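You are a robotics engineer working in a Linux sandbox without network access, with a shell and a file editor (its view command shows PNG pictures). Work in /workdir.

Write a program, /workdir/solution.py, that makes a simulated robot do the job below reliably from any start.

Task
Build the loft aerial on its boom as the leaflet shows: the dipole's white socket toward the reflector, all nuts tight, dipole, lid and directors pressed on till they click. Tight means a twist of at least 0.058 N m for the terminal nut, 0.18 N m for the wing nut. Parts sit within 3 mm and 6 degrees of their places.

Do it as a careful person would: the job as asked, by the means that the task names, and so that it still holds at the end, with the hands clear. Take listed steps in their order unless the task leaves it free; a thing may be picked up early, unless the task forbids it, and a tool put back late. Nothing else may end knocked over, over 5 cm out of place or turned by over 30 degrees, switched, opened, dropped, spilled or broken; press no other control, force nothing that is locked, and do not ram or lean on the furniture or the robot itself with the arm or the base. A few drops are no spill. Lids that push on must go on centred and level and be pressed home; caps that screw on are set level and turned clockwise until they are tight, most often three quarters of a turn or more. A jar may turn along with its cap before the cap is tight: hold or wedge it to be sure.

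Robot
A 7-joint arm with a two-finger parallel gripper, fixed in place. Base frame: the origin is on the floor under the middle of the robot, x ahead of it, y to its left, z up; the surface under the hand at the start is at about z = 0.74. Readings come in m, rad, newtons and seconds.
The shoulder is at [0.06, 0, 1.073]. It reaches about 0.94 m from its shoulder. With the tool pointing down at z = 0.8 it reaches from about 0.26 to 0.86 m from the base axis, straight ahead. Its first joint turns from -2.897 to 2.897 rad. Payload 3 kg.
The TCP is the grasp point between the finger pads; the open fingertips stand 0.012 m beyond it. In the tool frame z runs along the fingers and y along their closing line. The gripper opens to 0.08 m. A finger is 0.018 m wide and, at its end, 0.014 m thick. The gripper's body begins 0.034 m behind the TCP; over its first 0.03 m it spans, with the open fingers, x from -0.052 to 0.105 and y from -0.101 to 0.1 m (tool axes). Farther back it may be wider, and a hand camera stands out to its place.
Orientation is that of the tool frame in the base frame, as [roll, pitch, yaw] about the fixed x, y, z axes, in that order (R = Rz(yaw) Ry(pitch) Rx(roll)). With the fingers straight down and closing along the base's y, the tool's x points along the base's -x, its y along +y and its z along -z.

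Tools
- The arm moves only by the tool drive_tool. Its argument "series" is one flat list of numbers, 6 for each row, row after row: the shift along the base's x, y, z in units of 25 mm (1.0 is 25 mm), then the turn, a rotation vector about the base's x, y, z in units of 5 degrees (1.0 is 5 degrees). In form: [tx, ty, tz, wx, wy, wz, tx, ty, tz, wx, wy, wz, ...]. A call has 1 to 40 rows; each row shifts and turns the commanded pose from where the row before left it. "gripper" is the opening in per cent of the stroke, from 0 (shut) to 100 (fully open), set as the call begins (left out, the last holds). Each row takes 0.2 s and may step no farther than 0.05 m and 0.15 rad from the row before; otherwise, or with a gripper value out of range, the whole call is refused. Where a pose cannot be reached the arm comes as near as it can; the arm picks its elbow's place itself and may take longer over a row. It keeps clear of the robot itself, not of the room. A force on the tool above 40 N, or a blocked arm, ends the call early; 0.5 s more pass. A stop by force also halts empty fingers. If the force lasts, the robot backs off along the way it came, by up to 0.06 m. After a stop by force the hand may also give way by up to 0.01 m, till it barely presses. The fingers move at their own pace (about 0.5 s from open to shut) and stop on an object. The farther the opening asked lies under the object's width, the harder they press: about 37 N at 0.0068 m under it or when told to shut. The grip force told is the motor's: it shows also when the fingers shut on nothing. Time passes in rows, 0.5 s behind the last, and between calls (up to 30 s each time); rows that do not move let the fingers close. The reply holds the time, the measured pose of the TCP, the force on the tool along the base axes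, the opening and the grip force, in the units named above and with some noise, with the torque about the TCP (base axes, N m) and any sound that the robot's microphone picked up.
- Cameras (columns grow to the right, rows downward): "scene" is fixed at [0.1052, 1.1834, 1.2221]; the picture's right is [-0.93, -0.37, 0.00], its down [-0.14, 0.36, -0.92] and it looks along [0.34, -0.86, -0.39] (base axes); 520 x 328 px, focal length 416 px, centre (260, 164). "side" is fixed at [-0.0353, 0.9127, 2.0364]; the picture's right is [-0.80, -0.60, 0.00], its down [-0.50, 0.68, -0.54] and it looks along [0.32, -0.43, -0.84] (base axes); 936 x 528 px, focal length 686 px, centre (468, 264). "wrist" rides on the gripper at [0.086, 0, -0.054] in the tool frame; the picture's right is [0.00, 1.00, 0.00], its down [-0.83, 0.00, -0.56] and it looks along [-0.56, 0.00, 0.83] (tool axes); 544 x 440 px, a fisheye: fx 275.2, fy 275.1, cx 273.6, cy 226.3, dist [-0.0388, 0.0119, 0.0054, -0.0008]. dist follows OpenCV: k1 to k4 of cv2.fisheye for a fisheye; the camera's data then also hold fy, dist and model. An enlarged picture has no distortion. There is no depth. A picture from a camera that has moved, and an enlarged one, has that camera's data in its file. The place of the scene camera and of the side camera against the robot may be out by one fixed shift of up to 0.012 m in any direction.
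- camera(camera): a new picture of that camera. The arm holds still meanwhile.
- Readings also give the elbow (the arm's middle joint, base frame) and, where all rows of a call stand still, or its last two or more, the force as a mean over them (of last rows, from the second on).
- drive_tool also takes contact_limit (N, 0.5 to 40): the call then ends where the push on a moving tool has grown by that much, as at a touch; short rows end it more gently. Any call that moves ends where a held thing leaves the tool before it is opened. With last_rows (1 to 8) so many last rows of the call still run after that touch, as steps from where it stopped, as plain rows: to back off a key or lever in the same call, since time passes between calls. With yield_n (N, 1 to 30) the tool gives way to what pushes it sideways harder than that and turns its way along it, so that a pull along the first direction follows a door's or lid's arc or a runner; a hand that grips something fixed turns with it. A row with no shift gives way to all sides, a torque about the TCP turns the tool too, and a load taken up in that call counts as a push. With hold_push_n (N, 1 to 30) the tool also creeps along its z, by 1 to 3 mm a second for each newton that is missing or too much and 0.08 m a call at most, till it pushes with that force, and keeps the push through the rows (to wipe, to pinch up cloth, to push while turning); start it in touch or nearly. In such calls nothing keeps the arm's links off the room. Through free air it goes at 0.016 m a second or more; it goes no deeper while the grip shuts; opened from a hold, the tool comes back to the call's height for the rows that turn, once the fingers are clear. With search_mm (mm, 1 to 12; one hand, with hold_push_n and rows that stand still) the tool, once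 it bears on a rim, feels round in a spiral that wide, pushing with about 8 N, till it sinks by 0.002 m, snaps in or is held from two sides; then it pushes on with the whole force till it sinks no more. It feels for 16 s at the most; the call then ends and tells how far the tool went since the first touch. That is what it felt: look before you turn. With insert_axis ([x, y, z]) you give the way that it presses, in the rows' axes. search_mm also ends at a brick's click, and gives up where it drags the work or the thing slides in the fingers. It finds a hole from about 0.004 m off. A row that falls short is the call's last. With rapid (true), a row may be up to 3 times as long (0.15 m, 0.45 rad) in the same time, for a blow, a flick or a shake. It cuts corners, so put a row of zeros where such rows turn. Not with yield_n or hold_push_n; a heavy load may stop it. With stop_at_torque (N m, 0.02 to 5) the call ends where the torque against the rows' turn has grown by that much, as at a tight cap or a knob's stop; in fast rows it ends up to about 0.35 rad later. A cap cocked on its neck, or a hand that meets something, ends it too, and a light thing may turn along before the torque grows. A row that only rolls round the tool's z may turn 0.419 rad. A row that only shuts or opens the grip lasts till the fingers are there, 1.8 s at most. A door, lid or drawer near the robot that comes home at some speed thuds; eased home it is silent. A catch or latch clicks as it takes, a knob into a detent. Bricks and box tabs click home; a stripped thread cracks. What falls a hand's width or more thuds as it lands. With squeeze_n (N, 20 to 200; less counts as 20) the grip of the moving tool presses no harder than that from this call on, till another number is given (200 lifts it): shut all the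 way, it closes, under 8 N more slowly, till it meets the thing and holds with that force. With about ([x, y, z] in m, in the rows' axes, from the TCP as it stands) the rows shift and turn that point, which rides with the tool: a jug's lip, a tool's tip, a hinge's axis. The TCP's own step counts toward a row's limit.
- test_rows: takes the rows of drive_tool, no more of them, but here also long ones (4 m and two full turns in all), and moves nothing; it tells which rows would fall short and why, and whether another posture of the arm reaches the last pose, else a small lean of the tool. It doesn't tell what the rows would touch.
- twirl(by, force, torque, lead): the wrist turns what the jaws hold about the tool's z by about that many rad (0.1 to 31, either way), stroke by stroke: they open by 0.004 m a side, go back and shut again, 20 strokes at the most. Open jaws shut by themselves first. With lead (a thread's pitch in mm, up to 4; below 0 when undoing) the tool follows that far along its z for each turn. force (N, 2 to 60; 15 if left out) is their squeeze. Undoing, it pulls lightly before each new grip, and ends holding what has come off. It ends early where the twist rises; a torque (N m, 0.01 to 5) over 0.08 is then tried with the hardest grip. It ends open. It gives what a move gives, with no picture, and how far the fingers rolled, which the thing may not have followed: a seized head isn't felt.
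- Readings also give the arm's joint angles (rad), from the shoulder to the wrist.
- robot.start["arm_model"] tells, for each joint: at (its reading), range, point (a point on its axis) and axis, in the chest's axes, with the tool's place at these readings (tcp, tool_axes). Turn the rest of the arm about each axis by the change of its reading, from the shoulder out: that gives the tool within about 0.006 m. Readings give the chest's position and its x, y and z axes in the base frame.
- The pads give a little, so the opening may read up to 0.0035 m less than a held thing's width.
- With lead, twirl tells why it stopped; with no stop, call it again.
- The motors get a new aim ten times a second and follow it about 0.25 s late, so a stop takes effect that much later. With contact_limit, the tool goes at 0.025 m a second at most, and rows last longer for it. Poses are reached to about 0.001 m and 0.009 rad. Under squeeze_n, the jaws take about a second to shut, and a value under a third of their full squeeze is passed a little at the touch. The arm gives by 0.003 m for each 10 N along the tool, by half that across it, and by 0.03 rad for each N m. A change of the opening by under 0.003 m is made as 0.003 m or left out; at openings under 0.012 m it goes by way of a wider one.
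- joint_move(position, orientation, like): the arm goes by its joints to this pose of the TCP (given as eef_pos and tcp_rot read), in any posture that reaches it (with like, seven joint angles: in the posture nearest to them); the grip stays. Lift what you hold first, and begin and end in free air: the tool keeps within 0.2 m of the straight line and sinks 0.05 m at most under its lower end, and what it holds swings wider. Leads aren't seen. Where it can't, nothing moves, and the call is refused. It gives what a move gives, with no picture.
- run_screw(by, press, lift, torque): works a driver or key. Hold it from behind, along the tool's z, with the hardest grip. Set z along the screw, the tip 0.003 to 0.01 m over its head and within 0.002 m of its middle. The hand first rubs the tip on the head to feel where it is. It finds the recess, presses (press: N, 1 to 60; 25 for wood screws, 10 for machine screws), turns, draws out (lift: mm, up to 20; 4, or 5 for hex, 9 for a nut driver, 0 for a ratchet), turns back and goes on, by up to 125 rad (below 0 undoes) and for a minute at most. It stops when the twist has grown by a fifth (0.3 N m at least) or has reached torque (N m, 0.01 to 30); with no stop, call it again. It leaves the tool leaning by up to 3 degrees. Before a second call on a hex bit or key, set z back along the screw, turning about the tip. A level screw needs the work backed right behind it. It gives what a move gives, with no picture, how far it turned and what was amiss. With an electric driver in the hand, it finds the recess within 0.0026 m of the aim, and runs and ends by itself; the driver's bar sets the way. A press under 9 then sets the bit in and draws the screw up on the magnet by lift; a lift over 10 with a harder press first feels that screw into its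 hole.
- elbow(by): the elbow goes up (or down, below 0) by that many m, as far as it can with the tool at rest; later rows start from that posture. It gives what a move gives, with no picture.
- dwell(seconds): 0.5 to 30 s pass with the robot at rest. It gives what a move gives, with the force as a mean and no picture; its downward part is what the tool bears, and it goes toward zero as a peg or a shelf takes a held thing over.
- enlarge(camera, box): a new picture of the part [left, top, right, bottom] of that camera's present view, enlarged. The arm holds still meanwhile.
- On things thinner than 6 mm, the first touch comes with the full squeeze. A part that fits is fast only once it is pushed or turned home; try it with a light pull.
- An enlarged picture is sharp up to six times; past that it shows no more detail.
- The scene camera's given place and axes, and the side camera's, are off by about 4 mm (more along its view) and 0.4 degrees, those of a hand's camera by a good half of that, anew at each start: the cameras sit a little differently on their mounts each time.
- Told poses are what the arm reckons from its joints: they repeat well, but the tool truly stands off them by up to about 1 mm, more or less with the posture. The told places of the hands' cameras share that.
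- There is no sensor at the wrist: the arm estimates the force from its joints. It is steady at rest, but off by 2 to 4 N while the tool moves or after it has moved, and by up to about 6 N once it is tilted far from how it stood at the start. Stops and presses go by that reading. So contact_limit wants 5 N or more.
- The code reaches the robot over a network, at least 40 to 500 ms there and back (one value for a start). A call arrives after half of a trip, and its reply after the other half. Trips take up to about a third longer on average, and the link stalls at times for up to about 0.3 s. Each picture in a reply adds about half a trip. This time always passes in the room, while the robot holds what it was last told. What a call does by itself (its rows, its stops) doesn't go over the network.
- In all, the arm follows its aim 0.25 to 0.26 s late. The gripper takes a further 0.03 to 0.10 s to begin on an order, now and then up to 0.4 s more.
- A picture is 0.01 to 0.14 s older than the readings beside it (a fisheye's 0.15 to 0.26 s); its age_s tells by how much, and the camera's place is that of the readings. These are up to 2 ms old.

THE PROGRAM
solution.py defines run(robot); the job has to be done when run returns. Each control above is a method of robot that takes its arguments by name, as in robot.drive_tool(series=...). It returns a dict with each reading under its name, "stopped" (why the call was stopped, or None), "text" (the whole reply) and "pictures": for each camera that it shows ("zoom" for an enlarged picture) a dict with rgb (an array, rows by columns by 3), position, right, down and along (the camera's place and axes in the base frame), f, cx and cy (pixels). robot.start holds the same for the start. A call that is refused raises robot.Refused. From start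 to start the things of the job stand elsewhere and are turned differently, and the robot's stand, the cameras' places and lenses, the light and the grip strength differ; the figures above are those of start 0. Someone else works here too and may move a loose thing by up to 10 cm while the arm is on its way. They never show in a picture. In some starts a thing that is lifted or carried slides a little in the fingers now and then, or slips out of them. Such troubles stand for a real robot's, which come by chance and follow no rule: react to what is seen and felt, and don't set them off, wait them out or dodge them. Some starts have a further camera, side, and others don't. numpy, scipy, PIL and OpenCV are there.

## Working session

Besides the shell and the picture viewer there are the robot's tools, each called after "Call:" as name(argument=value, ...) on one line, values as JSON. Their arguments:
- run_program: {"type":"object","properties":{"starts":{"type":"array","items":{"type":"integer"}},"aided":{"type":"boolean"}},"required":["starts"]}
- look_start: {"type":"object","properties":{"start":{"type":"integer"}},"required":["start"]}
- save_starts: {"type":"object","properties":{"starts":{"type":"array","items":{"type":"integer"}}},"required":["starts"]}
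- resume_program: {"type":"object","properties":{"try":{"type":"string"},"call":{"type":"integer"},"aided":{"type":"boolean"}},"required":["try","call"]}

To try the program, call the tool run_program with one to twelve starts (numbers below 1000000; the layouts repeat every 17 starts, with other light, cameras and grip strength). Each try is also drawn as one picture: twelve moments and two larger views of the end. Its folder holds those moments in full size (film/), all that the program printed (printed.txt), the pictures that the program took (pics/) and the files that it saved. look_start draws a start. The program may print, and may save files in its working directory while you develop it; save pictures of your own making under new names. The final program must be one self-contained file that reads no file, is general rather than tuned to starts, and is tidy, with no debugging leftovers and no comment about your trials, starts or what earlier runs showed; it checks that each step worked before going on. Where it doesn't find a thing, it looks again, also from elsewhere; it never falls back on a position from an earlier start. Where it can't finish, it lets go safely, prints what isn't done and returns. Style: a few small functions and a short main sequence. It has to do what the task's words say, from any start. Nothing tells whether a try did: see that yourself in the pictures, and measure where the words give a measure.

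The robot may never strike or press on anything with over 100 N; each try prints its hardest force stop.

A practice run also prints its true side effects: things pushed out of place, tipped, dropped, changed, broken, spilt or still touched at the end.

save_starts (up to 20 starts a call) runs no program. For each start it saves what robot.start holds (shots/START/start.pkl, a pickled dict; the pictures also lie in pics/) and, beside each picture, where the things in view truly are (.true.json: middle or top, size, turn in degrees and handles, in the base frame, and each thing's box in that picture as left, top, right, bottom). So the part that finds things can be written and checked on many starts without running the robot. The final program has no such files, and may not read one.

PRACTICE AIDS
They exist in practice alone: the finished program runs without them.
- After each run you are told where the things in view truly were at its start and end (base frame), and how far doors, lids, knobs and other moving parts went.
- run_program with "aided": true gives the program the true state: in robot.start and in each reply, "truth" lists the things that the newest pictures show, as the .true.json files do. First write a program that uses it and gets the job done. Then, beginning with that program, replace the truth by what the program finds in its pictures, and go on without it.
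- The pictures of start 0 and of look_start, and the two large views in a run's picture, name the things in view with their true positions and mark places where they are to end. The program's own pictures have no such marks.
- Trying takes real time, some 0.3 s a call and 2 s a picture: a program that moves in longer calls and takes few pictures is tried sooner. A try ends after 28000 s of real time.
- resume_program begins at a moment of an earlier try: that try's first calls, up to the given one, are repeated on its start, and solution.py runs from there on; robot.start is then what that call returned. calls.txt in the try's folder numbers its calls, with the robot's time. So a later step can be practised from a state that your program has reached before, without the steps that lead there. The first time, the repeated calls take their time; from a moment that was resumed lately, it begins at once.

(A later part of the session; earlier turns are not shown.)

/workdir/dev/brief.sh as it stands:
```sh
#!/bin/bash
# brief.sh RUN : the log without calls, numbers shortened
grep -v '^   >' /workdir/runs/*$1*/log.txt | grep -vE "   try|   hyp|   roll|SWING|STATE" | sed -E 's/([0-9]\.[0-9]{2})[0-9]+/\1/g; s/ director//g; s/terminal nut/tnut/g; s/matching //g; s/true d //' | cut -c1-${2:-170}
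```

```bash
cd /workdir; cp -r src tmp/src_039; dev/brief.sh 039_start260 170 | grep -vE "^survey|^seat |^down|   space|^standoff|where" | awk '/STEP 5/{f=1} f' | head -40
```

```text
==== STEP 5 tnut t 1292.0
locate 80 tnut as tnut True q 0.94 sight 0.99 edges 0.87 moved 2.18 up 0.0 [[0.4, 0.2, 0.5] tilt 90 yaw 103.0 vs 102.8]
PREP tnut hold 6 twist 0.0 margin 0.00 lean 30.0 -48.0 to [-0.18, -0.09] tilt [90.0, 0.0]
gripped 12.7 14.0 [0.05, 0.23, 0.48]
locate 82 tnut as yellow False q -0.5 sight 0.00 edges 0.0 moved 71.94 up 1.0 [[-688.7, 390.9, 0.7] tilt 0 yaw 29.0 vs 20.0]
found tnut 0.71 0.99 0.83 [[-0.3, 0.2, 0.5] tilt 0 yaw 99.0 vs 0.1]
locate 86 tnut as yellow False q 0.0 sight 0.0 edges 0.0 moved 64.14 up 1.0 [[-688.0, 403.3, 0.7] tilt 0 yaw 29.0 vs 27.5]
ROUND 90 tnut LEANS [[-1.0, -2.1, 3.6] tilt 0 yaw 99.0 vs 37.9]
PREP tnut hold 3 twist 0.0 margin 0.00 lean 0.0 30.0 to [-0.18, -0.08] tilt [31.0, 61.0]
found tnut 0.77 0.99 0.82 [[-0.1, -0.6, 0.5] tilt 0 yaw 99.0 vs 20.1]
locate 95 tnut as yellow False q 0.0 sight 0.0 edges 0.0 moved 63.69 up 1.0 [[-618.5, 366.1, 0.7] tilt 0 yaw 29.0 vs 42.5]
ROUND 99 tnut LEANS [[1.1, -0.5, 3.2] tilt 0 yaw 99.0 vs -134.2]
PREP tnut hold 0 twist 0.0 margin 0.00 lean -30.0 30.0 to [-0.18, -0.08] tilt [6.0, 61.0]
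gripped 12.4 14.0 [0.00, 0.26, 0.58]
locate 101 tnut as tnut True q 0.70 sight 0.99 edges 0.93 moved 3.89 up 0.0 [[0.1, -0.5, 0.5] tilt 90 yaw -54.0 vs -54.1]
PREP tnut hold 6 twist 0.0 margin 0.00 lean -52.0 34.0 to [-0.18, -0.09] tilt [90.0, 0.0]
gripped 13.0 14.0 [-0.17, 0.24, 0.15]
locate 103 tnut as yellow False q 0.0 sight 0.0 edges 0.0 moved 59.80 up 1.0 [[-687.0, 475.4, 0.7] tilt 0 yaw 29.0 vs 142.5]
ROUND 107 tnut LEANS [[0.2, -2.5, 3.3] tilt 0 yaw -160.0 vs 26.5]
PREP tnut hold 3 twist 0.0 margin 0.00 lean 0.0 35.0 to [-0.16, -0.08] tilt [22.0, 56.0]
gripped 12.4 14.0 [0.17, 0.11, -0.00]
locate 109 tnut as tnut True q 0.71 sight 0.99 edges 0.93 moved 7.90 up 0.0 [[0.1, 0.1, 0.5] tilt 90 yaw -55.0 vs -55.1]
PREP tnut hold 6 twist 0.0 margin 0.00 lean -52.0 34.0 to [-0.18, -0.09] tilt [90.0, 0.0]
gripped 13.0 14.0 [-0.23, -0.22, -0.24]
locate 111 tnut as yellow False q 0.0 sight 0.0 edges 0.0 moved 62.15 up 1.0 [[-673.5, 492.4, 0.7] tilt 0 yaw 29.0 vs 142.5]
ROUND 115 tnut LEANS [[0.1, -1.9, 2.8] tilt 0 yaw -162.0 vs -46.0]
PREP tnut hold 5 twist 0.0 margin 0.00 lean -30.0 5.0 to [-0.18, -0.10] tilt [35.0, 70.0]
gripped 12.1 14.0 [-0.21, -0.55, -0.40]
locate 117 tnut as tnut True q 0.59 sight 0.99 edges 0.90 moved 10.63 up 0.0 [[0.3, -1.9, 0.5] tilt 90 yaw 107.0 vs 107.9]
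PREP tnut hold 6 twist 0.0 margin 0.00 lean 0.0 0.0 to [-0.18, -0.08] tilt [90.0, 90.0]
gripped 12.7 14.0 [-0.38, 0.71, -0.06]
locate 119 tnut as tnut True q 0.79 sight 0.99 edges 0.92 moved 0.28 up 0.0 [[0.1, -0.6, 0.5] tilt 90 yaw -32.0 vs -32.8]
PREP tnut hold 6 twist 0.0 margin 0.00 lean -48.0 34.0 to [-0.18, -0.09] tilt [90.0, 0.0]
gripped 13.0 14.0 [0.18, -0.01, 0.05]
locate 121 tnut as yellow False q 0.0 sight 0.0 edges 0.0 moved 62.45 up 1.0 [[-595.7, 396.0, 0.7] tilt 0 yaw 29.0 vs 115.0]
ROUND 125 tnut LEANS [[-0.1, -1.8, 2.6] tilt 0 yaw -158.0 vs -35.9]
PREP tnut hold 5 twist 0.0 margin 0.00 lean 16.0 36.0 to [-0.18, -0.08] tilt [33.0, 53.0]
gripped 12.7 14.0 [-0.20, 0.23, 0.07]
locate 127 tnut as yellow False q 0.0 sight 0.0 edges 0.0 moved 68.34 up 1.0 [[-588.9, 394.3, 0.7] tilt 0 yaw 29.0 vs 135.0]
ROUND 131 tnut LEANS [[-0.4, -1.6, -1.2] tilt 0 yaw 20.0 vs 89.0]
```

```bash
cd /workdir && dev/brief.sh 039_start265 170 | grep -vE "^survey|^seat |   space|where" | awk '/yellow did not come up/{f=1} f' | grep -B12 -A32 "held thing left" | head -60
```

```text
in hand 115 blue 0.79 [0.20, 0.17, -1.46] [-0.01, 0.21, 0.22] [[0.7, 0.9, 0.6] tilt 0 yaw -45.0 vs -45.0] 
seated 116 blue 0.87 [0.00, 0.92, 0.92] [-0.21, 0.16, -0.07] [[-0.5, -1.3, -0.2] tilt 0 yaw -45.0 vs -45.0]
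==== STEP 12 blue t 1972.0
locate 117 blue as blue True q 0.73 sight 0.99 edges 0.94 moved 2.44 up 0.0 [[-0.9, 0.5, 0.3] tilt 90 yaw 102.0 vs 101.6]
PREP blue hold 4 twist 0.0 margin 0.00 lean -18.0 -18.0 to [0.55, -0.09] tilt [90.0, 90.0]
standoff 118 0.89 [-0.86, 1.56, 0.0] 0.01 [[-1.8, 2.1, 0.3] tilt 90 yaw 102.0 vs 101.6]
gripped 23.9 23.8 [0.11, 0.25, -0.30]
down [0.61, -0.93, 0.59]
locate 119 blue as blue True q 0.72 sight 0.99 edges 0.89 moved 3.52 up 0.0 [[-1.0, 0.3, 0.3] tilt 90 yaw 61.0 vs 61.5]
PREP blue hold 2 twist 0.0 margin 0.00 lean 34.0 -52.0 to [0.55, -0.09] tilt [90.0, 0.0]
standoff 120 0.95 [0.44, -0.25, 0.0] 0.02 [[-0.5, 0.1, 0.3] tilt 90 yaw 61.0 vs 61.5]
gripped 23.6 23.8 [0.09, -0.11, -0.31]
TROUBLE a move fell short (stopped in row 40: the held thing left the tool)
ROUND 134 blue  False
ROUND 138 blue  False
ROUND 142 blue LEANS [[115.2, 99.9, 105.5] tilt 90 yaw -40.0 vs 67.5]
PREP blue hold rough twist 56.25 margin 0.00 lean 16.0 21.0 to [0.55, 0.12] tilt [46.0, 50.0]
standoff 143 0.35 [0.58, 0.83, 0.0] 1.78 [[115.8, 100.8, 105.5] tilt 90 yaw -40.0 vs 65.7]
ROUND 157 blue LEANS [[-4.2, -38.0, -49.1] tilt 0 yaw -45.0 vs 134.9]
locate 158 blue as blue True q 0.73 sight 0.99 edges 0.86 moved 2.48 up 0.0 [[-0.9, 0.7, 0.3] tilt 90 yaw -40.0 vs -40.6]
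PREP blue hold 2 twist 0.0 margin 0.00 lean 34.0 -52.0 to [0.57, 0.10] tilt [90.0, 0.0]
standoff 159 1.0 [0.27, -0.43, 0.0] 0.25 [[-0.6, 0.2, 0.3] tilt 90 yaw -40.0 vs -40.4]
gripped 23.6 23.8 [-0.53, -0.37, -0.11]
down [0.22, 0.36, -0.04]
locate 160 blue as blue True q 0.70 sight 0.99 edges 0.93 moved 1.94 up 1.0 [[-1.5, 1.2, 0.8] tilt 0 yaw 119.0 vs 119.2]
TROUBLE the hand cannot get at the blue
ROUND 174 blue  False
ROUND 178 blue  False
ROUND 182 blue LEANS [[159.4, 214.5, 80.2] tilt 0 yaw -45.0 vs 135.1]
PREP blue hold rough twist 5.0 margin 0.00 lean 0.0 20.0 to [0.43, 0.14] tilt [123.0, 125.0]
standoff 183 0.28 [0.69, -0.25, 0.0] 2.13 [[160.1, 214.3, 80.2] tilt 0 yaw -45.0 vs 133.0]
ROUND 197 blue LEANS [[29.5, 316.6, 98.9] tilt 0 yaw 119.0 vs -38.6]
TROUBLE the hand cannot get at the blue
ROUND 211 blue  False
ROUND 215 blue  False
ROUND 219 blue LEANS [[133.6, 257.1, 32.0] tilt 0 yaw -45.0 vs -0.1]
PREP blue hold rough twist 15.67 margin 0.00 lean 16.0 -4.0 to [0.43, 0.14] tilt [27.0, 12.0]
standoff 220 0.34 [-2.15, -0.10, 0.0] 0.41 [[131.5, 257.0, 32.0] tilt 0 yaw -45.0 vs -0.6]
ROUND 234 blue  False
ROUND 238 blue  False
ROUND 242 blue  False
ROUND 286 blue  False
ROUND 290 blue  False
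ROUND 294 blue LEANS [[200.5, 207.0, -4.2] tilt 0 yaw -45.0 vs 142.8]
TROUBLE the hand cannot get at the blue
```

```bash
cd /workdir; ls; wc -l src/*.py; cat dev/build.sh; cat dev/log.py; cat dev/main.py
```

```text
__pycache__
dev
pics
runs
shots
solution.py
src
start0
tmp
   161 src/a_geom.py
   180 src/b_models.py
   165 src/c_fit.py
   190 src/d_arm.py
   174 src/e_bench.py
   303 src/f_find.py
   296 src/g_plan.py
   260 src/h_handle.py
   173 src/i_mount.py
    68 src/j_main.py
  1970 total
#!/bin/bash
# build.sh main.py : joins the sources and a main part into solution.py
cd /workdir; cat src/[a-y]_*.py "$@" > solution.py; python3 -m py_compile solution.py && wc -l solution.py

import pickle, time, traceback
LOG = open('log.txt', 'w')
VIEWS = []
def log(*a):
    print(*[np.round(np.asarray(x, float), 4).tolist() if isinstance(x, (np.ndarray, np.floating)) else (round(x, 4) if isinstance(x, float) else x) for x in a], file=LOG, flush=True)
class Kept:
    def __init__(s, v): s.__dict__.update({k: getattr(v, k) for k in ('rgb', 'f', 'centre', 'told', 'camera', 'tool', 'opening', 'tag', 'tc')})
_picture = Arm.picture
def picture(self, box):
    v = _picture(self, box); v.joints = self.joints; v.tag = ''; v.tc = self.table_colour; VIEWS.append(Kept(v)); return v
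Arm.picture = picture
_call = Arm.call
SKIP = ('time','eef_pos','tcp_rot','contact_force','wrist_torque','gripper_width','grip_force','joint angles','elbow','chest position','chest axes',"joints allow a turn about the tool's z of",'truth','mean force')
NCALL = [0]
def call(self, name, **k):
    r = _call(self, name, **k)
    extra = [l for l in r['text'].split('\n') if l.split(':')[0] not in SKIP and l.strip()]
    kk = {a: (len(b) // 6 if a == 'series' else b) for a, b in k.items() if a not in ('position', 'orientation', 'like')}
    log('   >', r['time'], name, kk, 'p', r['eef_pos'], 'F', r['contact_force'], 'Tz', r['wrist_torque'][2], 'w', r['gripper_width'], r['grip_force'], r['stopped'] or '', extra or '')
    return r
Arm.call = call
def dump(**more):
    keep = [dict(rgb=cv2.imencode('.png', v.rgb, [cv2.IMWRITE_PNG_COMPRESSION, 1])[1], f=v.f, centre=v.centre, told=v.told, camera=v.camera, tool=v.tool, opening=v.opening, tag=v.tag, tc=v.tc) for v in VIEWS]
    pickle.dump(dict(views=keep, **more), open('dump.pkl', 'wb'))

TRUTH = {}
LAST = []
CALLS = [0]
class Watch:
    def __init__(s, robot): s.robot = robot
    def __getattr__(s, k):
        f = getattr(s.robot, k)
        if not callable(f) or isinstance(f, type): return f
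        def g(**a):
            r = f(**a); CALLS[0] += 1
            if r.get('time', 0) > 4500: raise RuntimeError('practice time is up')
            if k == 'enlarge':
                LAST[:] = r.get('truth') or []
                for x in LAST: TRUTH[(x['name'], tuple(x['centre']))] = x
            return r
        return g
watch = Watch
NAMES = {'red director': 'long director', 'yellow director': 'medium director', 'blue director': 'short director', 'lid': 'junction lid', 'dipole': 'folded dipole', 'reflector': 'reflector screen'}
def check(kind, T):
    c = apply(T, kind.middle); xs = [x for x in LAST if x['name'] == NAMES.get(kind.name, kind.name)]
    if not xs: return ''
    x = min(xs, key=lambda x: np.linalg.norm(c - x['centre']))
    return f"[true d {((c - x['centre']) * 1000).round(1).tolist()} tilt {x['tilt']} yaw {x['yaw']} vs {heading(np.cross(T[:3, 1], Z)) if kind not in (WING_NUT, TERMINAL_NUT) else heading(T[:3, 0]):.1f}]"
def save_state(arm, bench, name):
    pickle.dump(dict(boom=bench.boom, leaflet=bench.leaflet, parts=[(p.pose, p.mounted) for p in bench.parts], kin=arm.kinematics.__dict__, lens={k: v for k, v in arm.lens.items()},
                     told_mount=arm.told_mount, correction=arm.correction, tc=arm.table_colour, calls=CALLS[0]), open(f'state_{name}.pkl', 'wb'))
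    log('STATE', name, 'calls', CALLS[0], 'views', len(VIEWS))
def load_state(robot, path):
    S = pickle.load(open(path, 'rb')); arm = Arm.__new__(Arm); arm.robot, arm.reading = robot, robot.start
    arm.kinematics = Kinematics.__new__(Kinematics); arm.kinematics.__dict__.update(S['kin'])
    arm.aim, arm.lens, arm.told_mount, arm.correction, arm.table_colour = arm.tool, S['lens'], S['told_mount'], S['correction'], S['tc']
    arm.snaps = 0
    bench = Bench(S['boom']); bench.leaflet = S['leaflet']; CALLS[0] = S['calls']
    for p, (T, m) in zip(bench.parts, S['parts']): p.pose, p.mounted = T, m
    return arm, bench
_run, _do_step = run, do_step
def do_step(arm, bench, part):
    k = bench.parts.index(part)
    save_state(arm, bench, f's{k}'); log('==== STEP', k, part.kind.name, 't', arm.reading['time'])
    _do_step(arm, bench, part)
def run(robot):
    robot = watch(robot)
    try:
        _run(robot)
    except Exception:
        log(traceback.format_exc()); print('EXCEPTION')
    log('END calls', CALLS[0])
    dump()
```

```bash
cd /workdir; cat src/a_geom.py src/b_models.py src/c_fit.py
```

```text
"""Builds the loft aerial on its boom, in the order of the leaflet.

Every part has a small solid model. Parts are found by their colours in pictures of the hand's
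camera and measured by fitting the model's edges, on the table and again between the fingers.
Grasps are chosen by testing a model of hand and arm against the models of all that was found.
"""
import contextlib
import functools
import itertools
import re

import cv2
import numpy as np
from scipy.ndimage import gaussian_filter
from scipy.spatial import ConvexHull, cKDTree
from scipy.spatial.transform import Rotation

MM = 0.001
X, Y, Z = np.eye(3)


# ---------------------------------------------------------------- poses (4 x 4 matrices)

def shift(x=0.0, y=0.0, z=0.0):
    T = np.eye(4)
    T[:3, 3] = x, y, z
    return T


def turn(axis, degrees):
    T = np.eye(4)
    T[:3, :3] = Rotation.from_rotvec(np.radians(degrees) * np.asarray(axis, float)).as_matrix()
    return T


def nudge(step):
    """The pose given by a shift and a rotation vector."""
    T = shift(*step[:3])
    T[:3, :3] = Rotation.from_rotvec(step[3:6]).as_matrix()
    return T


def inv(T):
    out = np.eye(4)
    out[:3, :3] = T[:3, :3].T
    out[:3, 3] = -T[:3, :3].T @ T[:3, 3]
    return out


def apply(T, points):
    return np.asarray(points, float) @ T[:3, :3].T + T[:3, 3]


def rotvec(T):
    return Rotation.from_matrix(T[:3, :3]).as_rotvec()


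def gap(A, B):
    """Distance (m) and angle (degrees) between two poses."""
    return np.linalg.norm(A[:3, 3] - B[:3, 3]), np.degrees(np.linalg.norm(rotvec(inv(A) @ B)))


def heading(v):
    return np.degrees(np.arctan2(v[1], v[0]))


def wrap(degrees):
    return (degrees + 180) % 360 - 180


def raised(T, z):
    return shift(z=max(0.0, z - T[2, 3])) @ T


def pointing_down(point, yaw, lean=0.0):
    """A tool pose. At yaw 0 the camera is on the -x side; a positive lean lowers the camera."""
    return shift(*point) @ turn(Z, yaw) @ turn(Y, 180 - lean)


# ---------------------------------------------------------------- solid models

def box(x, y, z):
    return np.array(list(itertools.product(x, y, z)), float)


def rod(a, b, radius, sides=32):
    a, b = np.array(a, float), np.array(b, float)
    u = np.cross(b - a, X if abs((b - a)[0]) < 0.9 * np.linalg.norm(b - a) else Z)
    v = np.cross(b - a, u)
    angles = np.linspace(0, 2 * np.pi, sides, endpoint=False)[:, None]
    ring = np.cos(angles) * u / np.linalg.norm(u) + np.sin(angles) * v / np.linalg.norm(v)
    return np.vstack([a + radius * ring, b + radius * ring])


def post(x, y, z, radius):
    return rod((x, y, z[0]), (x, y, z[1]), radius)


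def plate(outline, y):
    """A flat solid with this outline in x and z."""
    return np.array([(x, side, z) for x, z in outline for side in y], float)


class Shape:
    """A union of convex solids, each given as (colour, corner points in mm)."""

    def __init__(self, solids, spacing=1.0):
        self.colours = np.array([colour for colour, _ in solids])
        self.solids = [points * MM for _, points in solids]
        self.corners = np.vstack(self.solids)
        self.low, self.high = self.corners.min(0), self.corners.max(0)
        hulls = [ConvexHull(points) for points in self.solids]
        planes = [np.unique(hull.equations.round(7), axis=0) for hull in hulls]
        self.planes = np.vstack(planes)
        self.first_plane = np.cumsum([0] + [len(p) for p in planes[:-1]])
        edges = [edge_points(hull, spacing * MM) for hull in hulls]
        self.points, self.tangents, self.face_a, self.face_b = np.vstack(edges).transpose(1, 0, 2)
        self.edge_colours = np.repeat(self.colours, [len(e) for e in edges])
        self.sharp = (self.face_a * self.face_b).sum(1) < 0.85
        grain = max(4, 4 * spacing) * MM
        surface = np.vstack([self.corners, self.points] + [face_points(hull, 0.7 * grain) for hull in hulls])
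        self.cloud = surface[np.unique((surface / grain).round(), axis=0, return_index=True)[1]]

    def clearance(self, points, most):
        """How far the nearest of the points stays outside, up to a most."""
        for axis in (2, 0, 1):
            points = points[(points[:, axis] > self.low[axis] - most) & (points[:, axis] < self.high[axis] + most)]
        heights = points @ self.planes[:, :3].T + self.planes[:, 3]
        return np.maximum.reduceat(heights, self.first_plane, axis=1).min(initial=most)

    def hides(self, points, eye, margin=-0.05 * MM):
        """For each point, whether the shape lies between it and the eye."""
        near = (points @ self.planes[:, :3].T + self.planes[:, 3] - margin).astype(np.float32)
        slope = (self.planes[:, :3] @ eye + self.planes[:, 3] - margin).astype(np.float32) - near
        crossing = -near / np.where(slope == 0, 1e-12, slope)
        enter = np.maximum.reduceat(np.where(slope < 0, crossing, 0), self.first_plane, axis=1)
        leave = np.minimum.reduceat(np.where(slope >= 0, crossing, 1), self.first_plane, axis=1)
        return (np.maximum(enter, 0) < np.minimum(leave, 1)).any(1)


def edge_points(hull, spacing):
    """Points along a hull's edges, each with its tangent and the normals on both sides."""
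    found, run = [], 0.0
    normals = hull.equations[:, :3]
    for i, neighbours in enumerate(hull.neighbors):
        for k, j in enumerate(neighbours):
            if j > i and normals[i] @ normals[j] < 0.99999:
                a, b = hull.points[np.delete(hull.simplices[i], k)]
                length = np.linalg.norm(b - a)
                run += length / spacing
                count, run = int(run), run % 1
                found += [(a + (b - a) * (n + 0.5) / count, (b - a) / length, normals[i], normals[j])
                          for n in range(count)]
    return np.array(found).reshape(-1, 4, 3)


def face_points(hull, spacing):
    triangles = hull.points[hull.simplices]
    areas = np.linalg.norm(np.cross(triangles[:, 1] - triangles[:, 0], triangles[:, 2] - triangles[:, 0]), axis=1)
    triangles = np.repeat(triangles, (areas / spacing ** 2).astype(int), axis=0)
    return np.einsum("ni,nij->nj", np.random.default_rng(0).dirichlet(np.ones(3), len(triangles)), triangles)


# ---------------------------------------------------------------- the aerial, the leaflet and the hand (mm)

SIDES = (-1, 1)
LOOKS_LIKE = {"black": "light", "yellow": "gold"}
TABLE_Z, BOOM_HEIGHT = 0.7404, 0.08
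WALL_X, WALL_Y, TABLE_FRONT = 0.845, 0.50, -0.22
DIPOLE_X, TERMINAL_Y = 80, 19
DIRECTOR_X = (140, 190, 240, 290, 340, 390, 440)


def boom_shape():
    """Origin at the foot of the stud, x toward the directors."""
    solids = [("light", box((-58.5, 454.5), (-7.3, 7.3), (-14.8, 0))), ("light", post(0, 0, (-1, 10.5), 3))]
    solids += [("black", box(x, (-7.5, 7.5), (-15, 0.1))) for x in ((-61, -58.5), (454.5, 457))]
    solids += [("light", post(x, 0, (-1, 4.3), 2.5)) for x in (DIPOLE_X,) + DIRECTOR_X]
    for x in (39.5, 364.5):
        solids += [("foot", box((x - 19.6, x + 19.6), (-34.6, 34.6), (-80, -75.6))),
                   ("foot", post(x, 0, (-76, -15), 11))]
    return Shape(solids, 1.5)


def reflector_shape():
    """Origin under the bracket's hole, where it rests on the boom."""
    solids = [("light", box((-43, 17), (-9.7, 9.7), (0, 2))), ("hole", post(0, 0, (1.9, 2.05), 3.9))]
    solids += [("mirror", box((-44.8, -42.8), (-120, 120), (z, z + 9.8))) for z in (20.2, 40.2)]
    solids += [("mirror", box((-44.8, -42.8), (-22, 22), (0, 50)))]
    for s in SIDES:
        solids += [("mirror", box((-43, 17), (7.8 * s, 9.7 * s), (-12, 1))),
                   ("light", box((-43, -17.3), (12 * s, 120 * s), (-40, -38.4)))]
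        solids += [("mirror", box((-44.8, -42.8), (12 * s, 120 * s), (z, z + 9.8))) for z in (-40, -19.9, 0.1)]
        solids += [("mirror", box((-44.8, -42.8), (a * s, b * s), (-40, 50))) for a, b in ((9, 22), (111, 120))]
    return Shape(solids, 1.5)


def wing_nut_shape():
    wing = np.array([(6.4, 1.1), (11.5, 3.3), (17.1, 12), (16, 17.7), (11.5, 17.9), (6.4, 9.7)])
    return Shape([("gold", post(0, 0, (0, 9.2), 6.9))]
                 + [("gold", plate(wing * (s, 1), (-1.5, 1.5))) for s in SIDES], 0.5)


def dipole_shape():
    """Origin where it rests on the boom; the socket points along -x."""
    solids = [("black", box((-23.8, 23.8), (-34.8, 34.8), (0, 12))),
              ("black", box((-21.7, 21.7), (-32.7, 32.7), (11, 15))), ("light", rod((-23, 0, 7), (-38, 0, 7), 5))]
    arc = [(16 * np.cos(a), 102 + 16 * np.sin(a)) for a in np.linspace(0, np.pi, 5)]
    for s in SIDES:
        solids += [("black", box((-20, 20), (7.8 * s, 11 * s), (-12, 1))),
                   ("gold", post(0, TERMINAL_Y * s, (14, 24), 2)),
                   ("tube", rod((16 * s, -102, 8), (16 * s, 102, 8), 4, sides=8))]
        solids += [("tube", rod((a[0], s * a[1], 8), (b[0], s * b[1], 8), 4, sides=8)) for a, b in zip(arc, arc[1:])]
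    return Shape(solids, 1.0)


def board_shape():
    solids = [("green", box((-16, 16), (-28, 28), (0, 1.6))), ("coil", box((-7, 7), (-5, 5), (1, 13.6)))]
    return Shape(solids + [("hole", post(0, TERMINAL_Y * s, (-0.05, 1.65), 2.85)) for s in SIDES], 0.7)


def terminal_nut_shape():
    return Shape([("gold", post(0, 0, (0, 5), 5.1)), ("gold", post(0, 0, (3.8, 18.2), 7.1)),
                  ("hole", post(0, 0, (-0.05, 18.25), 2.2))], 0.5)


def lid_shape():
    """The thin second solid stands for the rim of its opening."""
    return Shape([("light", box((-23.8, 23.8), (-34.8, 34.8), (0, 30))),
                  ("light", box((-21.8, 21.8), (-32.8, 32.8), (-0.05, 0.1)))], 1.0)


def director_shape(colour, length):
    """Origin where it rests on the boom; the rod lies along y."""
    solids = [(colour, box((-9.9, 9.9), (-11.9, 11.9), (0, 16.7)))]
    solids += [(colour, box((-9.9, 9.9), (7.9 * s, 11.9 * s), (-12, 0))) for s in SIDES]
    for s in SIDES:
        joint = (0, s * (length / 2 - 4), 10.8)
        solids += [("tube", rod((0, 11 * s, 10.8), joint, 4, sides=8)), (colour, rod(joint, (0, s * length / 2, 10.8), 4.5, sides=12))]
    return Shape(solids, 0.8)


def leaflet_shape():
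    """Origin in the middle of its lower edge; it leans back along x."""
    return Shape([("paper", plate(((0, 0), (1, 4), (147, 269), (149, 268), (3, 0)), (-210, 210))),
                  ("prop", plate(((10, 0), (135, 240), (193, 0)), (-170, 170))),
                  ("prop", box((3, 193), (-218, 218), (0, 1)))], 3.0)


def finger_shape():
    """What the camera sees of a finger, with its pad's face at y = 0."""
    return Shape([("pad", box((-8.65, 8.65), (-0.3, 9.1), (-7.5, 7.5))),
                  ("finger", box((-8.65, 8.65), (9.1, 14), (-7.5, 7.5))),
                  ("shank", np.vstack([box((-8.65, 8.65), (8, 15), (-7.5,)), box((-10, 10), (19, 33), (-27,))]))], 0.4)


@functools.lru_cache(maxsize=None)
def hand_shape(opening, seen=False):
    """The room that the hand takes up, in the tool's frame, or just what of it the camera sees."""
    y, solids = opening / 2, [box((-21, 21), (-103, 103), (-50, -34.5))]
    for s in SIDES:
        solids += [box((-9, 9), (s * y, s * (y + 15)), (-7.5, 9 if seen else 12)),
                   np.vstack([box((-9, 9), (s * y, s * (y + 15)), (-4,)),
                              box((-10, 10), (s * (y + 8), s * (y + (32 if seen else 25.5))), (-22, -34))])]
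    if not seen:
        solids += [box((-32, 32), (-104, 104), (-115, -50)), box((-52, 52), (-90, 90), (-165, -115)),
                   plate(((94, -47), (115, -76), (95, -90), (73, -61)), (-16, 16)),
                   box((30, 90), (-8, 8), (-105, -68)), box((-53, -30), (-30, 30), (-90, -43))]
    return Shape([("hand", solid) for solid in solids], 20.0)


BOOM, LEAFLET, FINGER = boom_shape(), leaflet_shape(), finger_shape()
FLOOR = Shape([("floor", box((-600, 900), (-900, 1000 * TABLE_FRONT), (-1, 0)))], 200.0)
NEXT_TABLE = Shape([("clutter", box((-560, -420), (-200, 85), (0, 25)))], 3.0)


class Hold:
    """A place for the TCP on a part and the axis that the fingers close along. A firm hold serves
    for mounting. To clear the table, the hand may take it higher by its slack. In a rough hold the
    part may turn as the fingers close, by about its twist."""

    def __init__(self, point, axis, width, firm=False, slack=4.5, twist=0.0):
        self.point, self.axis, self.width = np.array(point) * MM, axis, width * MM
        self.firm, self.slack, self.twist, self.rough = firm, slack * MM, twist, bool(twist)


class Kind:
    """A kind of part. Its rests are the ways it can lie on a table: upright, then tipped ever
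    farther; the first few are usual. Its twins are the turns about its upright that leave it the same."""

    def __init__(self, name, shape, colour, holds=(), tips=(), usual=1, twins=(0, 180)):
        self.name, self.shape, self.colour, self.holds, self.usual = name, shape, colour, holds, usual
        self.twins = [turn(Z, angle) for angle in twins]
        self.middle = (shape.low + shape.high) / 2
        self.radius = np.linalg.norm(shape.corners - self.middle, axis=1).max()
        self.rests = [self.resting(T) for T in (np.eye(4), *tips)]

    def resting(self, T):
        """The turned part with its middle over the origin and its lowest point at z = 0."""
        return shift(*-apply(T, self.middle)[:2], -apply(T, self.shape.corners)[:, 2].min()) @ T


def director_kind(colour, length):
    holds = [Hold((0, 0, z), X, 19.8, firm=True) for z in (13, 23)]
    holds += [Hold((17 * s, 0, 3.2), Y, 23.8, slack=2.5) for s in SIDES]
    holds += [Hold((0, 0, z), Y, 23.8, slack=6.5) for z in (-4.5, -9)]
    holds += [Hold((0, y * s, 10.8), axis, 8, slack=10) for y in (25, 42, length / 2 - 6) for s in SIDES for axis in (X, Z)]
    return Kind(f"{colour} director", director_shape(colour, length), LOOKS_LIKE.get(colour, colour), holds,
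                tips=[turn(Y, 90), turn(Y, 180)], usual=2)


REFLECTOR = Kind("reflector", reflector_shape(), "light", tips=[turn(Y, 39), turn(Y, -90)], twins=(0,), holds=[
    Hold((-43.8, 0, 38), X, 2, firm=True), Hold((0, 0, -4), Y, 19.4, slack=10),
    *(Hold((-43.8, 45 * s, 45), X, 2) for s in SIDES)])
WING_NUT = Kind("wing nut", wing_nut_shape(), "gold", usual=5,
                tips=[turn(X, 90) @ turn(Z, roll) for roll in (0, 18.5, -18.5)] + [turn(X, 121)], holds=[
    Hold((0, 0, 15.5), Y, 13.8, firm=True), Hold((0, 0, 14.5), X, 34.2, slack=14), Hold((0, 0, 6.6), Z, 13.3, slack=10),
    *(Hold((-2.3 * s, 0, 10.5), turn(Y, 38 * s)[:3, 0], 30.3, slack=10) for s in SIDES)])
DIPOLE = Kind("dipole", dipole_shape(), "light", tips=[turn(Y, a) for a in (90, 158, 197.5)], twins=(0,), holds=[
    Hold((0, 0, 10), Y, 69.6, firm=True), Hold((-35, 0, 7), Y, 10, slack=10), Hold((-40, 0, 9), Y, 10),
    *(Hold((0, y * s, 8), X, width) for y, width in ((22, 47.6), (48, 40), (66, 40), (82, 40)) for s in SIDES)])
BOARD = Kind("matching board", board_shape(), "green", tips=[turn(Y, 127), turn(X, 152.5), turn(Y, 180)], holds=[
    Hold((0, 0, 15), X, 14, firm=True), Hold((0, 0, 17), Y, 10),
    Hold((0, 0, 0.8), X, 32, slack=8), Hold((0, 0, 0.8), Y, 56, slack=8)])
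TERMINAL_NUT = Kind("terminal nut", terminal_nut_shape(), "gold", tips=[turn(X, 90), turn(X, 180)], usual=2,
                    twins=range(0, 360, 30), holds=[
    *(Hold((0, 0, 24.7), turn(Z, angle)[:3, 0], 14, firm=True) for angle in range(0, 180, 30)),
    Hold((0, 0, 11), X, 14, slack=10), Hold((0, 0, 9), Z, 18, slack=10)])
LID = Kind("lid", lid_shape(), "light", tips=[turn(Y, 90), turn(X, 90), turn(Y, 180)], holds=[
    Hold((0, 0, 22), X, 47.6, firm=True), Hold((0, 0, 22), Y, 69.6, slack=10),
    *(Hold((0, 22 * s, 22), X, 47.6, slack=10) for s in SIDES)])
LONG, MEDIUM, SHORT = director_kind("red", 170), director_kind("yellow", 150), director_kind("blue", 130)
KINDS = (REFLECTOR, WING_NUT, DIPOLE, BOARD, TERMINAL_NUT, LID, LONG, MEDIUM, SHORT)
LOOK_ALIKES = ((LONG,), (SHORT,), (BOARD,), (MEDIUM, WING_NUT, TERMINAL_NUT), (LID, DIPOLE, REFLECTOR))
SHEET = Kind("leaflet", LEAFLET, "paper", twins=(0,))

# The leaflet's steps: each kind with its seat in the boom's frame.
STEPS = [(kind, shift(*np.array(seat) * MM)) for kind, seat in (
    (REFLECTOR, (0, 0, 0)), (WING_NUT, (0, 0, 2)), (DIPOLE, (DIPOLE_X, 0, 0)), (BOARD, (DIPOLE_X, 0, 16)),
    *((TERMINAL_NUT, (DIPOLE_X, TERMINAL_Y * s, 17.6)) for s in SIDES), (LID, (DIPOLE_X, 0, 12)),
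    *zip([LONG] * 2 + [MEDIUM] * 2 + [SHORT] * 3, [(x, 0, 0) for x in DIRECTOR_X]))]


# ---------------------------------------------------------------- pictures

COLOURS = ("light", "paper", "gold", "red", "blue", "green")
VAGUE = ("tube", "coil", "prop", "shank", "hand")


def ramp(value, start, end):
    return np.clip((value - start) / (end - start), 0, 1)


def colour_maps(rgb, table_colour):
    """How much each pixel looks like each of COLOURS, judged by its hue against the table's."""
    red, green, blue = np.moveaxis(np.log(rgb + 8) - np.log(table_colour + 8), -1, 0)
    u, v = red - green, blue - green
    greyer, yellower = 0.62 * v - 0.79 * u, -0.62 * u - 0.79 * v
    light = ramp(greyer, 0.06, 0.13) * ramp(greyer, 0.36, 0.28) * ramp(np.abs(yellower), 0.12, 0.07)
    white = ramp(np.minimum(red, blue), 0.4, 0.65) * ramp(yellower, 0.11, 0.06)
    paper = cv2.morphologyEx(ramp(green - np.median(green), 0.3, 0.6), cv2.MORPH_CLOSE, np.ones((15, 15)))
    return np.dstack([np.maximum(light, white), paper, ramp(yellower, 0.04, 0.11) * ramp(u, -0.26, -0.2),
                      ramp(u, 0.12, 0.28) * ramp(v, -0.3, -0.2), ramp(v, 0.2, 0.3),
                      ramp(u, -0.25, -0.4) * ramp(v, 0.1, 0.03)]).astype(np.float32)


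class View:
    """An enlarged (undistorted) picture of the hand's camera with the poses that go with it."""

    def __init__(self, picture, tool, opening, table_colour=None):
        self.rgb, self.tool, self.opening = picture["rgb"], tool, opening
        self.f, self.centre = picture["f"], np.array([picture["cx"], picture["cy"]]) - 0.5
        self.camera = self.told = camera_pose(picture)
        self.smooth = cv2.GaussianBlur(self.rgb.astype(np.float32), (0, 0), 0.9)
        self.middle_colour = np.median(self.smooth[::4, ::4], axis=(0, 1))
        self.colours = colour_maps(self.smooth, self.middle_colour if table_colour is None else table_colour)
        self.layers = np.dstack([self.smooth, 100 * self.colour("gold"), 100 * self.colour("paper")]).astype(np.float32)

    eye = property(lambda self: self.camera[:3, 3])

    def colour(self, name):
        return self.colours[..., COLOURS.index(name)]

    def project(self, points):
        q = apply(inv(self.camera), points)
        return self.centre + self.f * q[..., :2] / np.maximum(q[..., 2:], 1e-3)

    def shows(self, pixels, border=3):
        return ((pixels > border) & (pixels < np.array(self.rgb.shape[1::-1]) - 1 - border)).all(-1)

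    def fingers(self):
        return [(FINGER, self.tool @ turn(Z, a) @ shift(y=self.opening / 2)) for a in (0, 180)]

    def hand(self):
        return [(hand_shape(round(self.opening / MM), seen=True), self.tool)]

    def top_view(self, image, frame, cells):
        """An image of this view laid onto the plane z = 0 of a frame (rows y, columns x)."""
        grid = np.stack(np.meshgrid(cells, cells, [0.0]), -1)[:, :, 0]
        return cv2.remap(image, self.project(apply(frame, grid)).astype(np.float32), None, cv2.INTER_LINEAR)

    def uncovered(self, things, margin=2):
        """1 where the picture shows none of the things, else 0."""
        mask = np.ones(self.rgb.shape[:2], np.float32)
        for shape, T in things:
            for solid in shape.solids:
                points = apply(T, solid)
                if apply(inv(self.camera), points)[:, 2].max() > 0.01:
                    fill(mask, self.project(points), 0)
        return cv2.erode(mask, np.ones((2 * margin + 1,) * 2))


def fill(image, pixels, value):
    cv2.fillConvexPoly(image, cv2.convexHull((np.clip(pixels, -3e4, 3e4) * 8).astype(np.int32)), value, shift=3)


def camera_pose(picture):
    T = shift(*picture["position"])
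    T[:3, :3] = Rotation.from_matrix(np.column_stack([picture[k] for k in ("right", "down", "along")])).as_matrix()
    return T


# ---------------------------------------------------------------- fitting models to a picture's edges

def outline(view, shape, T, blockers, limit=500):
    """Indices of the shape's edge points that the view shows. Of brass only the rim counts."""
    eye = apply(inv(T), view.eye)
    sight = eye - shape.points
    front_a, front_b = (shape.face_a * sight).sum(1) > 0, (shape.face_b * sight).sum(1) > 0
    crease = shape.sharp & front_a & (shape.edge_colours != "gold")
    index = np.flatnonzero(((front_a != front_b) | crease) & ~np.isin(shape.edge_colours, VAGUE))
    index = index[view.shows(view.project(apply(T, shape.points[index])))]
    index = index[::len(index) // (3 * limit) + 1]
    index = index[~shape.hides(shape.points[index], eye)]
    index = index[np.unique(view.project(apply(T, shape.points[index])) // 4, axis=0, return_index=True)[1]]
    for other, pose in blockers:
        local = apply(inv(pose) @ T, shape.points[index])
        index = index[~other.hides(local, apply(inv(pose), view.eye), 0.5 * MM)]
    return index


class Edges:
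    """The steps in brightness or colour found across each visible model edge, within three widths."""

    def __init__(self, view, shape, T, blockers, width):
        index = outline(view, shape, T, blockers)
        self.points = shape.points[index]
        self.pixels = view.project(apply(T, self.points))
        along = view.project(apply(T, self.points + 0.1 * MM * shape.tangents[index])) - self.pixels
        along /= np.linalg.norm(along, axis=1, keepdims=True) + 1e-9
        self.normals = along[:, ::-1] * (1, -1)
        self.offsets = self.strengths = np.zeros((0, 1))
        self.width = 1.0
        if len(index):
            self.width = max(1.0, width * view.f / np.median(np.linalg.norm(apply(T, self.points) - view.eye, axis=1)))
            reach = int(3 * self.width) + 2
            gold, paper = (shape.edge_colours[index] == name for name in ("gold", "paper"))
            layers = np.column_stack([~(gold | paper)] * 3 + [gold, paper])[:, None]
            self.search(view, along, np.arange(-reach, reach + 1), layers)

    def search(self, view, along, steps, layers):
        line = self.pixels[:, None] + steps[:, None] * self.normals[:, None]
        profile = layers * sum(cv2.remap(view.layers, (line + k * along[:, None]).astype(np.float32), None,
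                                         cv2.INTER_LINEAR, borderMode=cv2.BORDER_REPLICATE) for k in (-2, 0, 2)) / 3
        slope = np.linalg.norm(profile[:, 2:] - profile[:, :-2], axis=2)
        before, here, after = slope[:, :-2], slope[:, 1:-1], slope[:, 2:]
        peak = (here > before) & (here >= after)
        self.offsets = steps[2:-2] + peak * 0.5 * (after - before) / (np.abs(2 * here - before - after) + 1e-6)
        contrast = (here / (profile[:, 2:-2].sum(2) / 3 + np.where(layers[..., 0], 40, 150))) ** 2
        self.strengths = peak * contrast / (contrast + 0.15 ** 2)

    def misfit(self, view, T):
        """How far each edge point has moved across its edge, in widths."""
        return ((view.project(apply(T, self.points)) - self.pixels) * self.normals).sum(1) / self.width

    def match(self, misfit):
        """The way to the likeliest step from each edge point, and how far to trust it."""
        way = self.offsets / self.width - misfit[:, None]
        weight = self.strengths * np.exp(-0.5 * way ** 2)
        total = weight.sum(1)
        return (weight * way).sum(1) / (total + 1e-9), total / (total + 0.25)


def fit(scene, spread, widths, start=0.0):
    """Finds the parameters for which scene(parameters), a list of (view, shape, pose, blockers),
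    lies best on the pictures' edges, looking for them within ever smaller widths (mm). Returns them
    with the share of edge points that found an edge."""
    spread = np.asarray(spread, float)
    values = np.zeros(len(spread)) + start
    for width in widths:
        edges = [Edges(*item, width * MM) for item in scene(values)]

        def misfits(at):
            return [e.misfit(view, T) for e, (view, _, T, _) in zip(edges, scene(at))]

        here = np.concatenate(misfits(values))
        if len(here) < 10:
            return values, 0.0
        slopes = np.column_stack([(np.concatenate(misfits(values + 0.01 * step)) - here) / 0.01
                                  for step in np.diag(spread)])
        for _ in range(6):
            way, trust = np.hstack([e.match(m) for e, m in zip(edges, misfits(values))])
            weighted = slopes.T * trust / 9
            values = values + spread * np.linalg.solve(weighted @ slopes + np.eye(len(spread)),
                                                       weighted @ way - values / spread)
    return values, float(np.mean(trust > 0.4))
```

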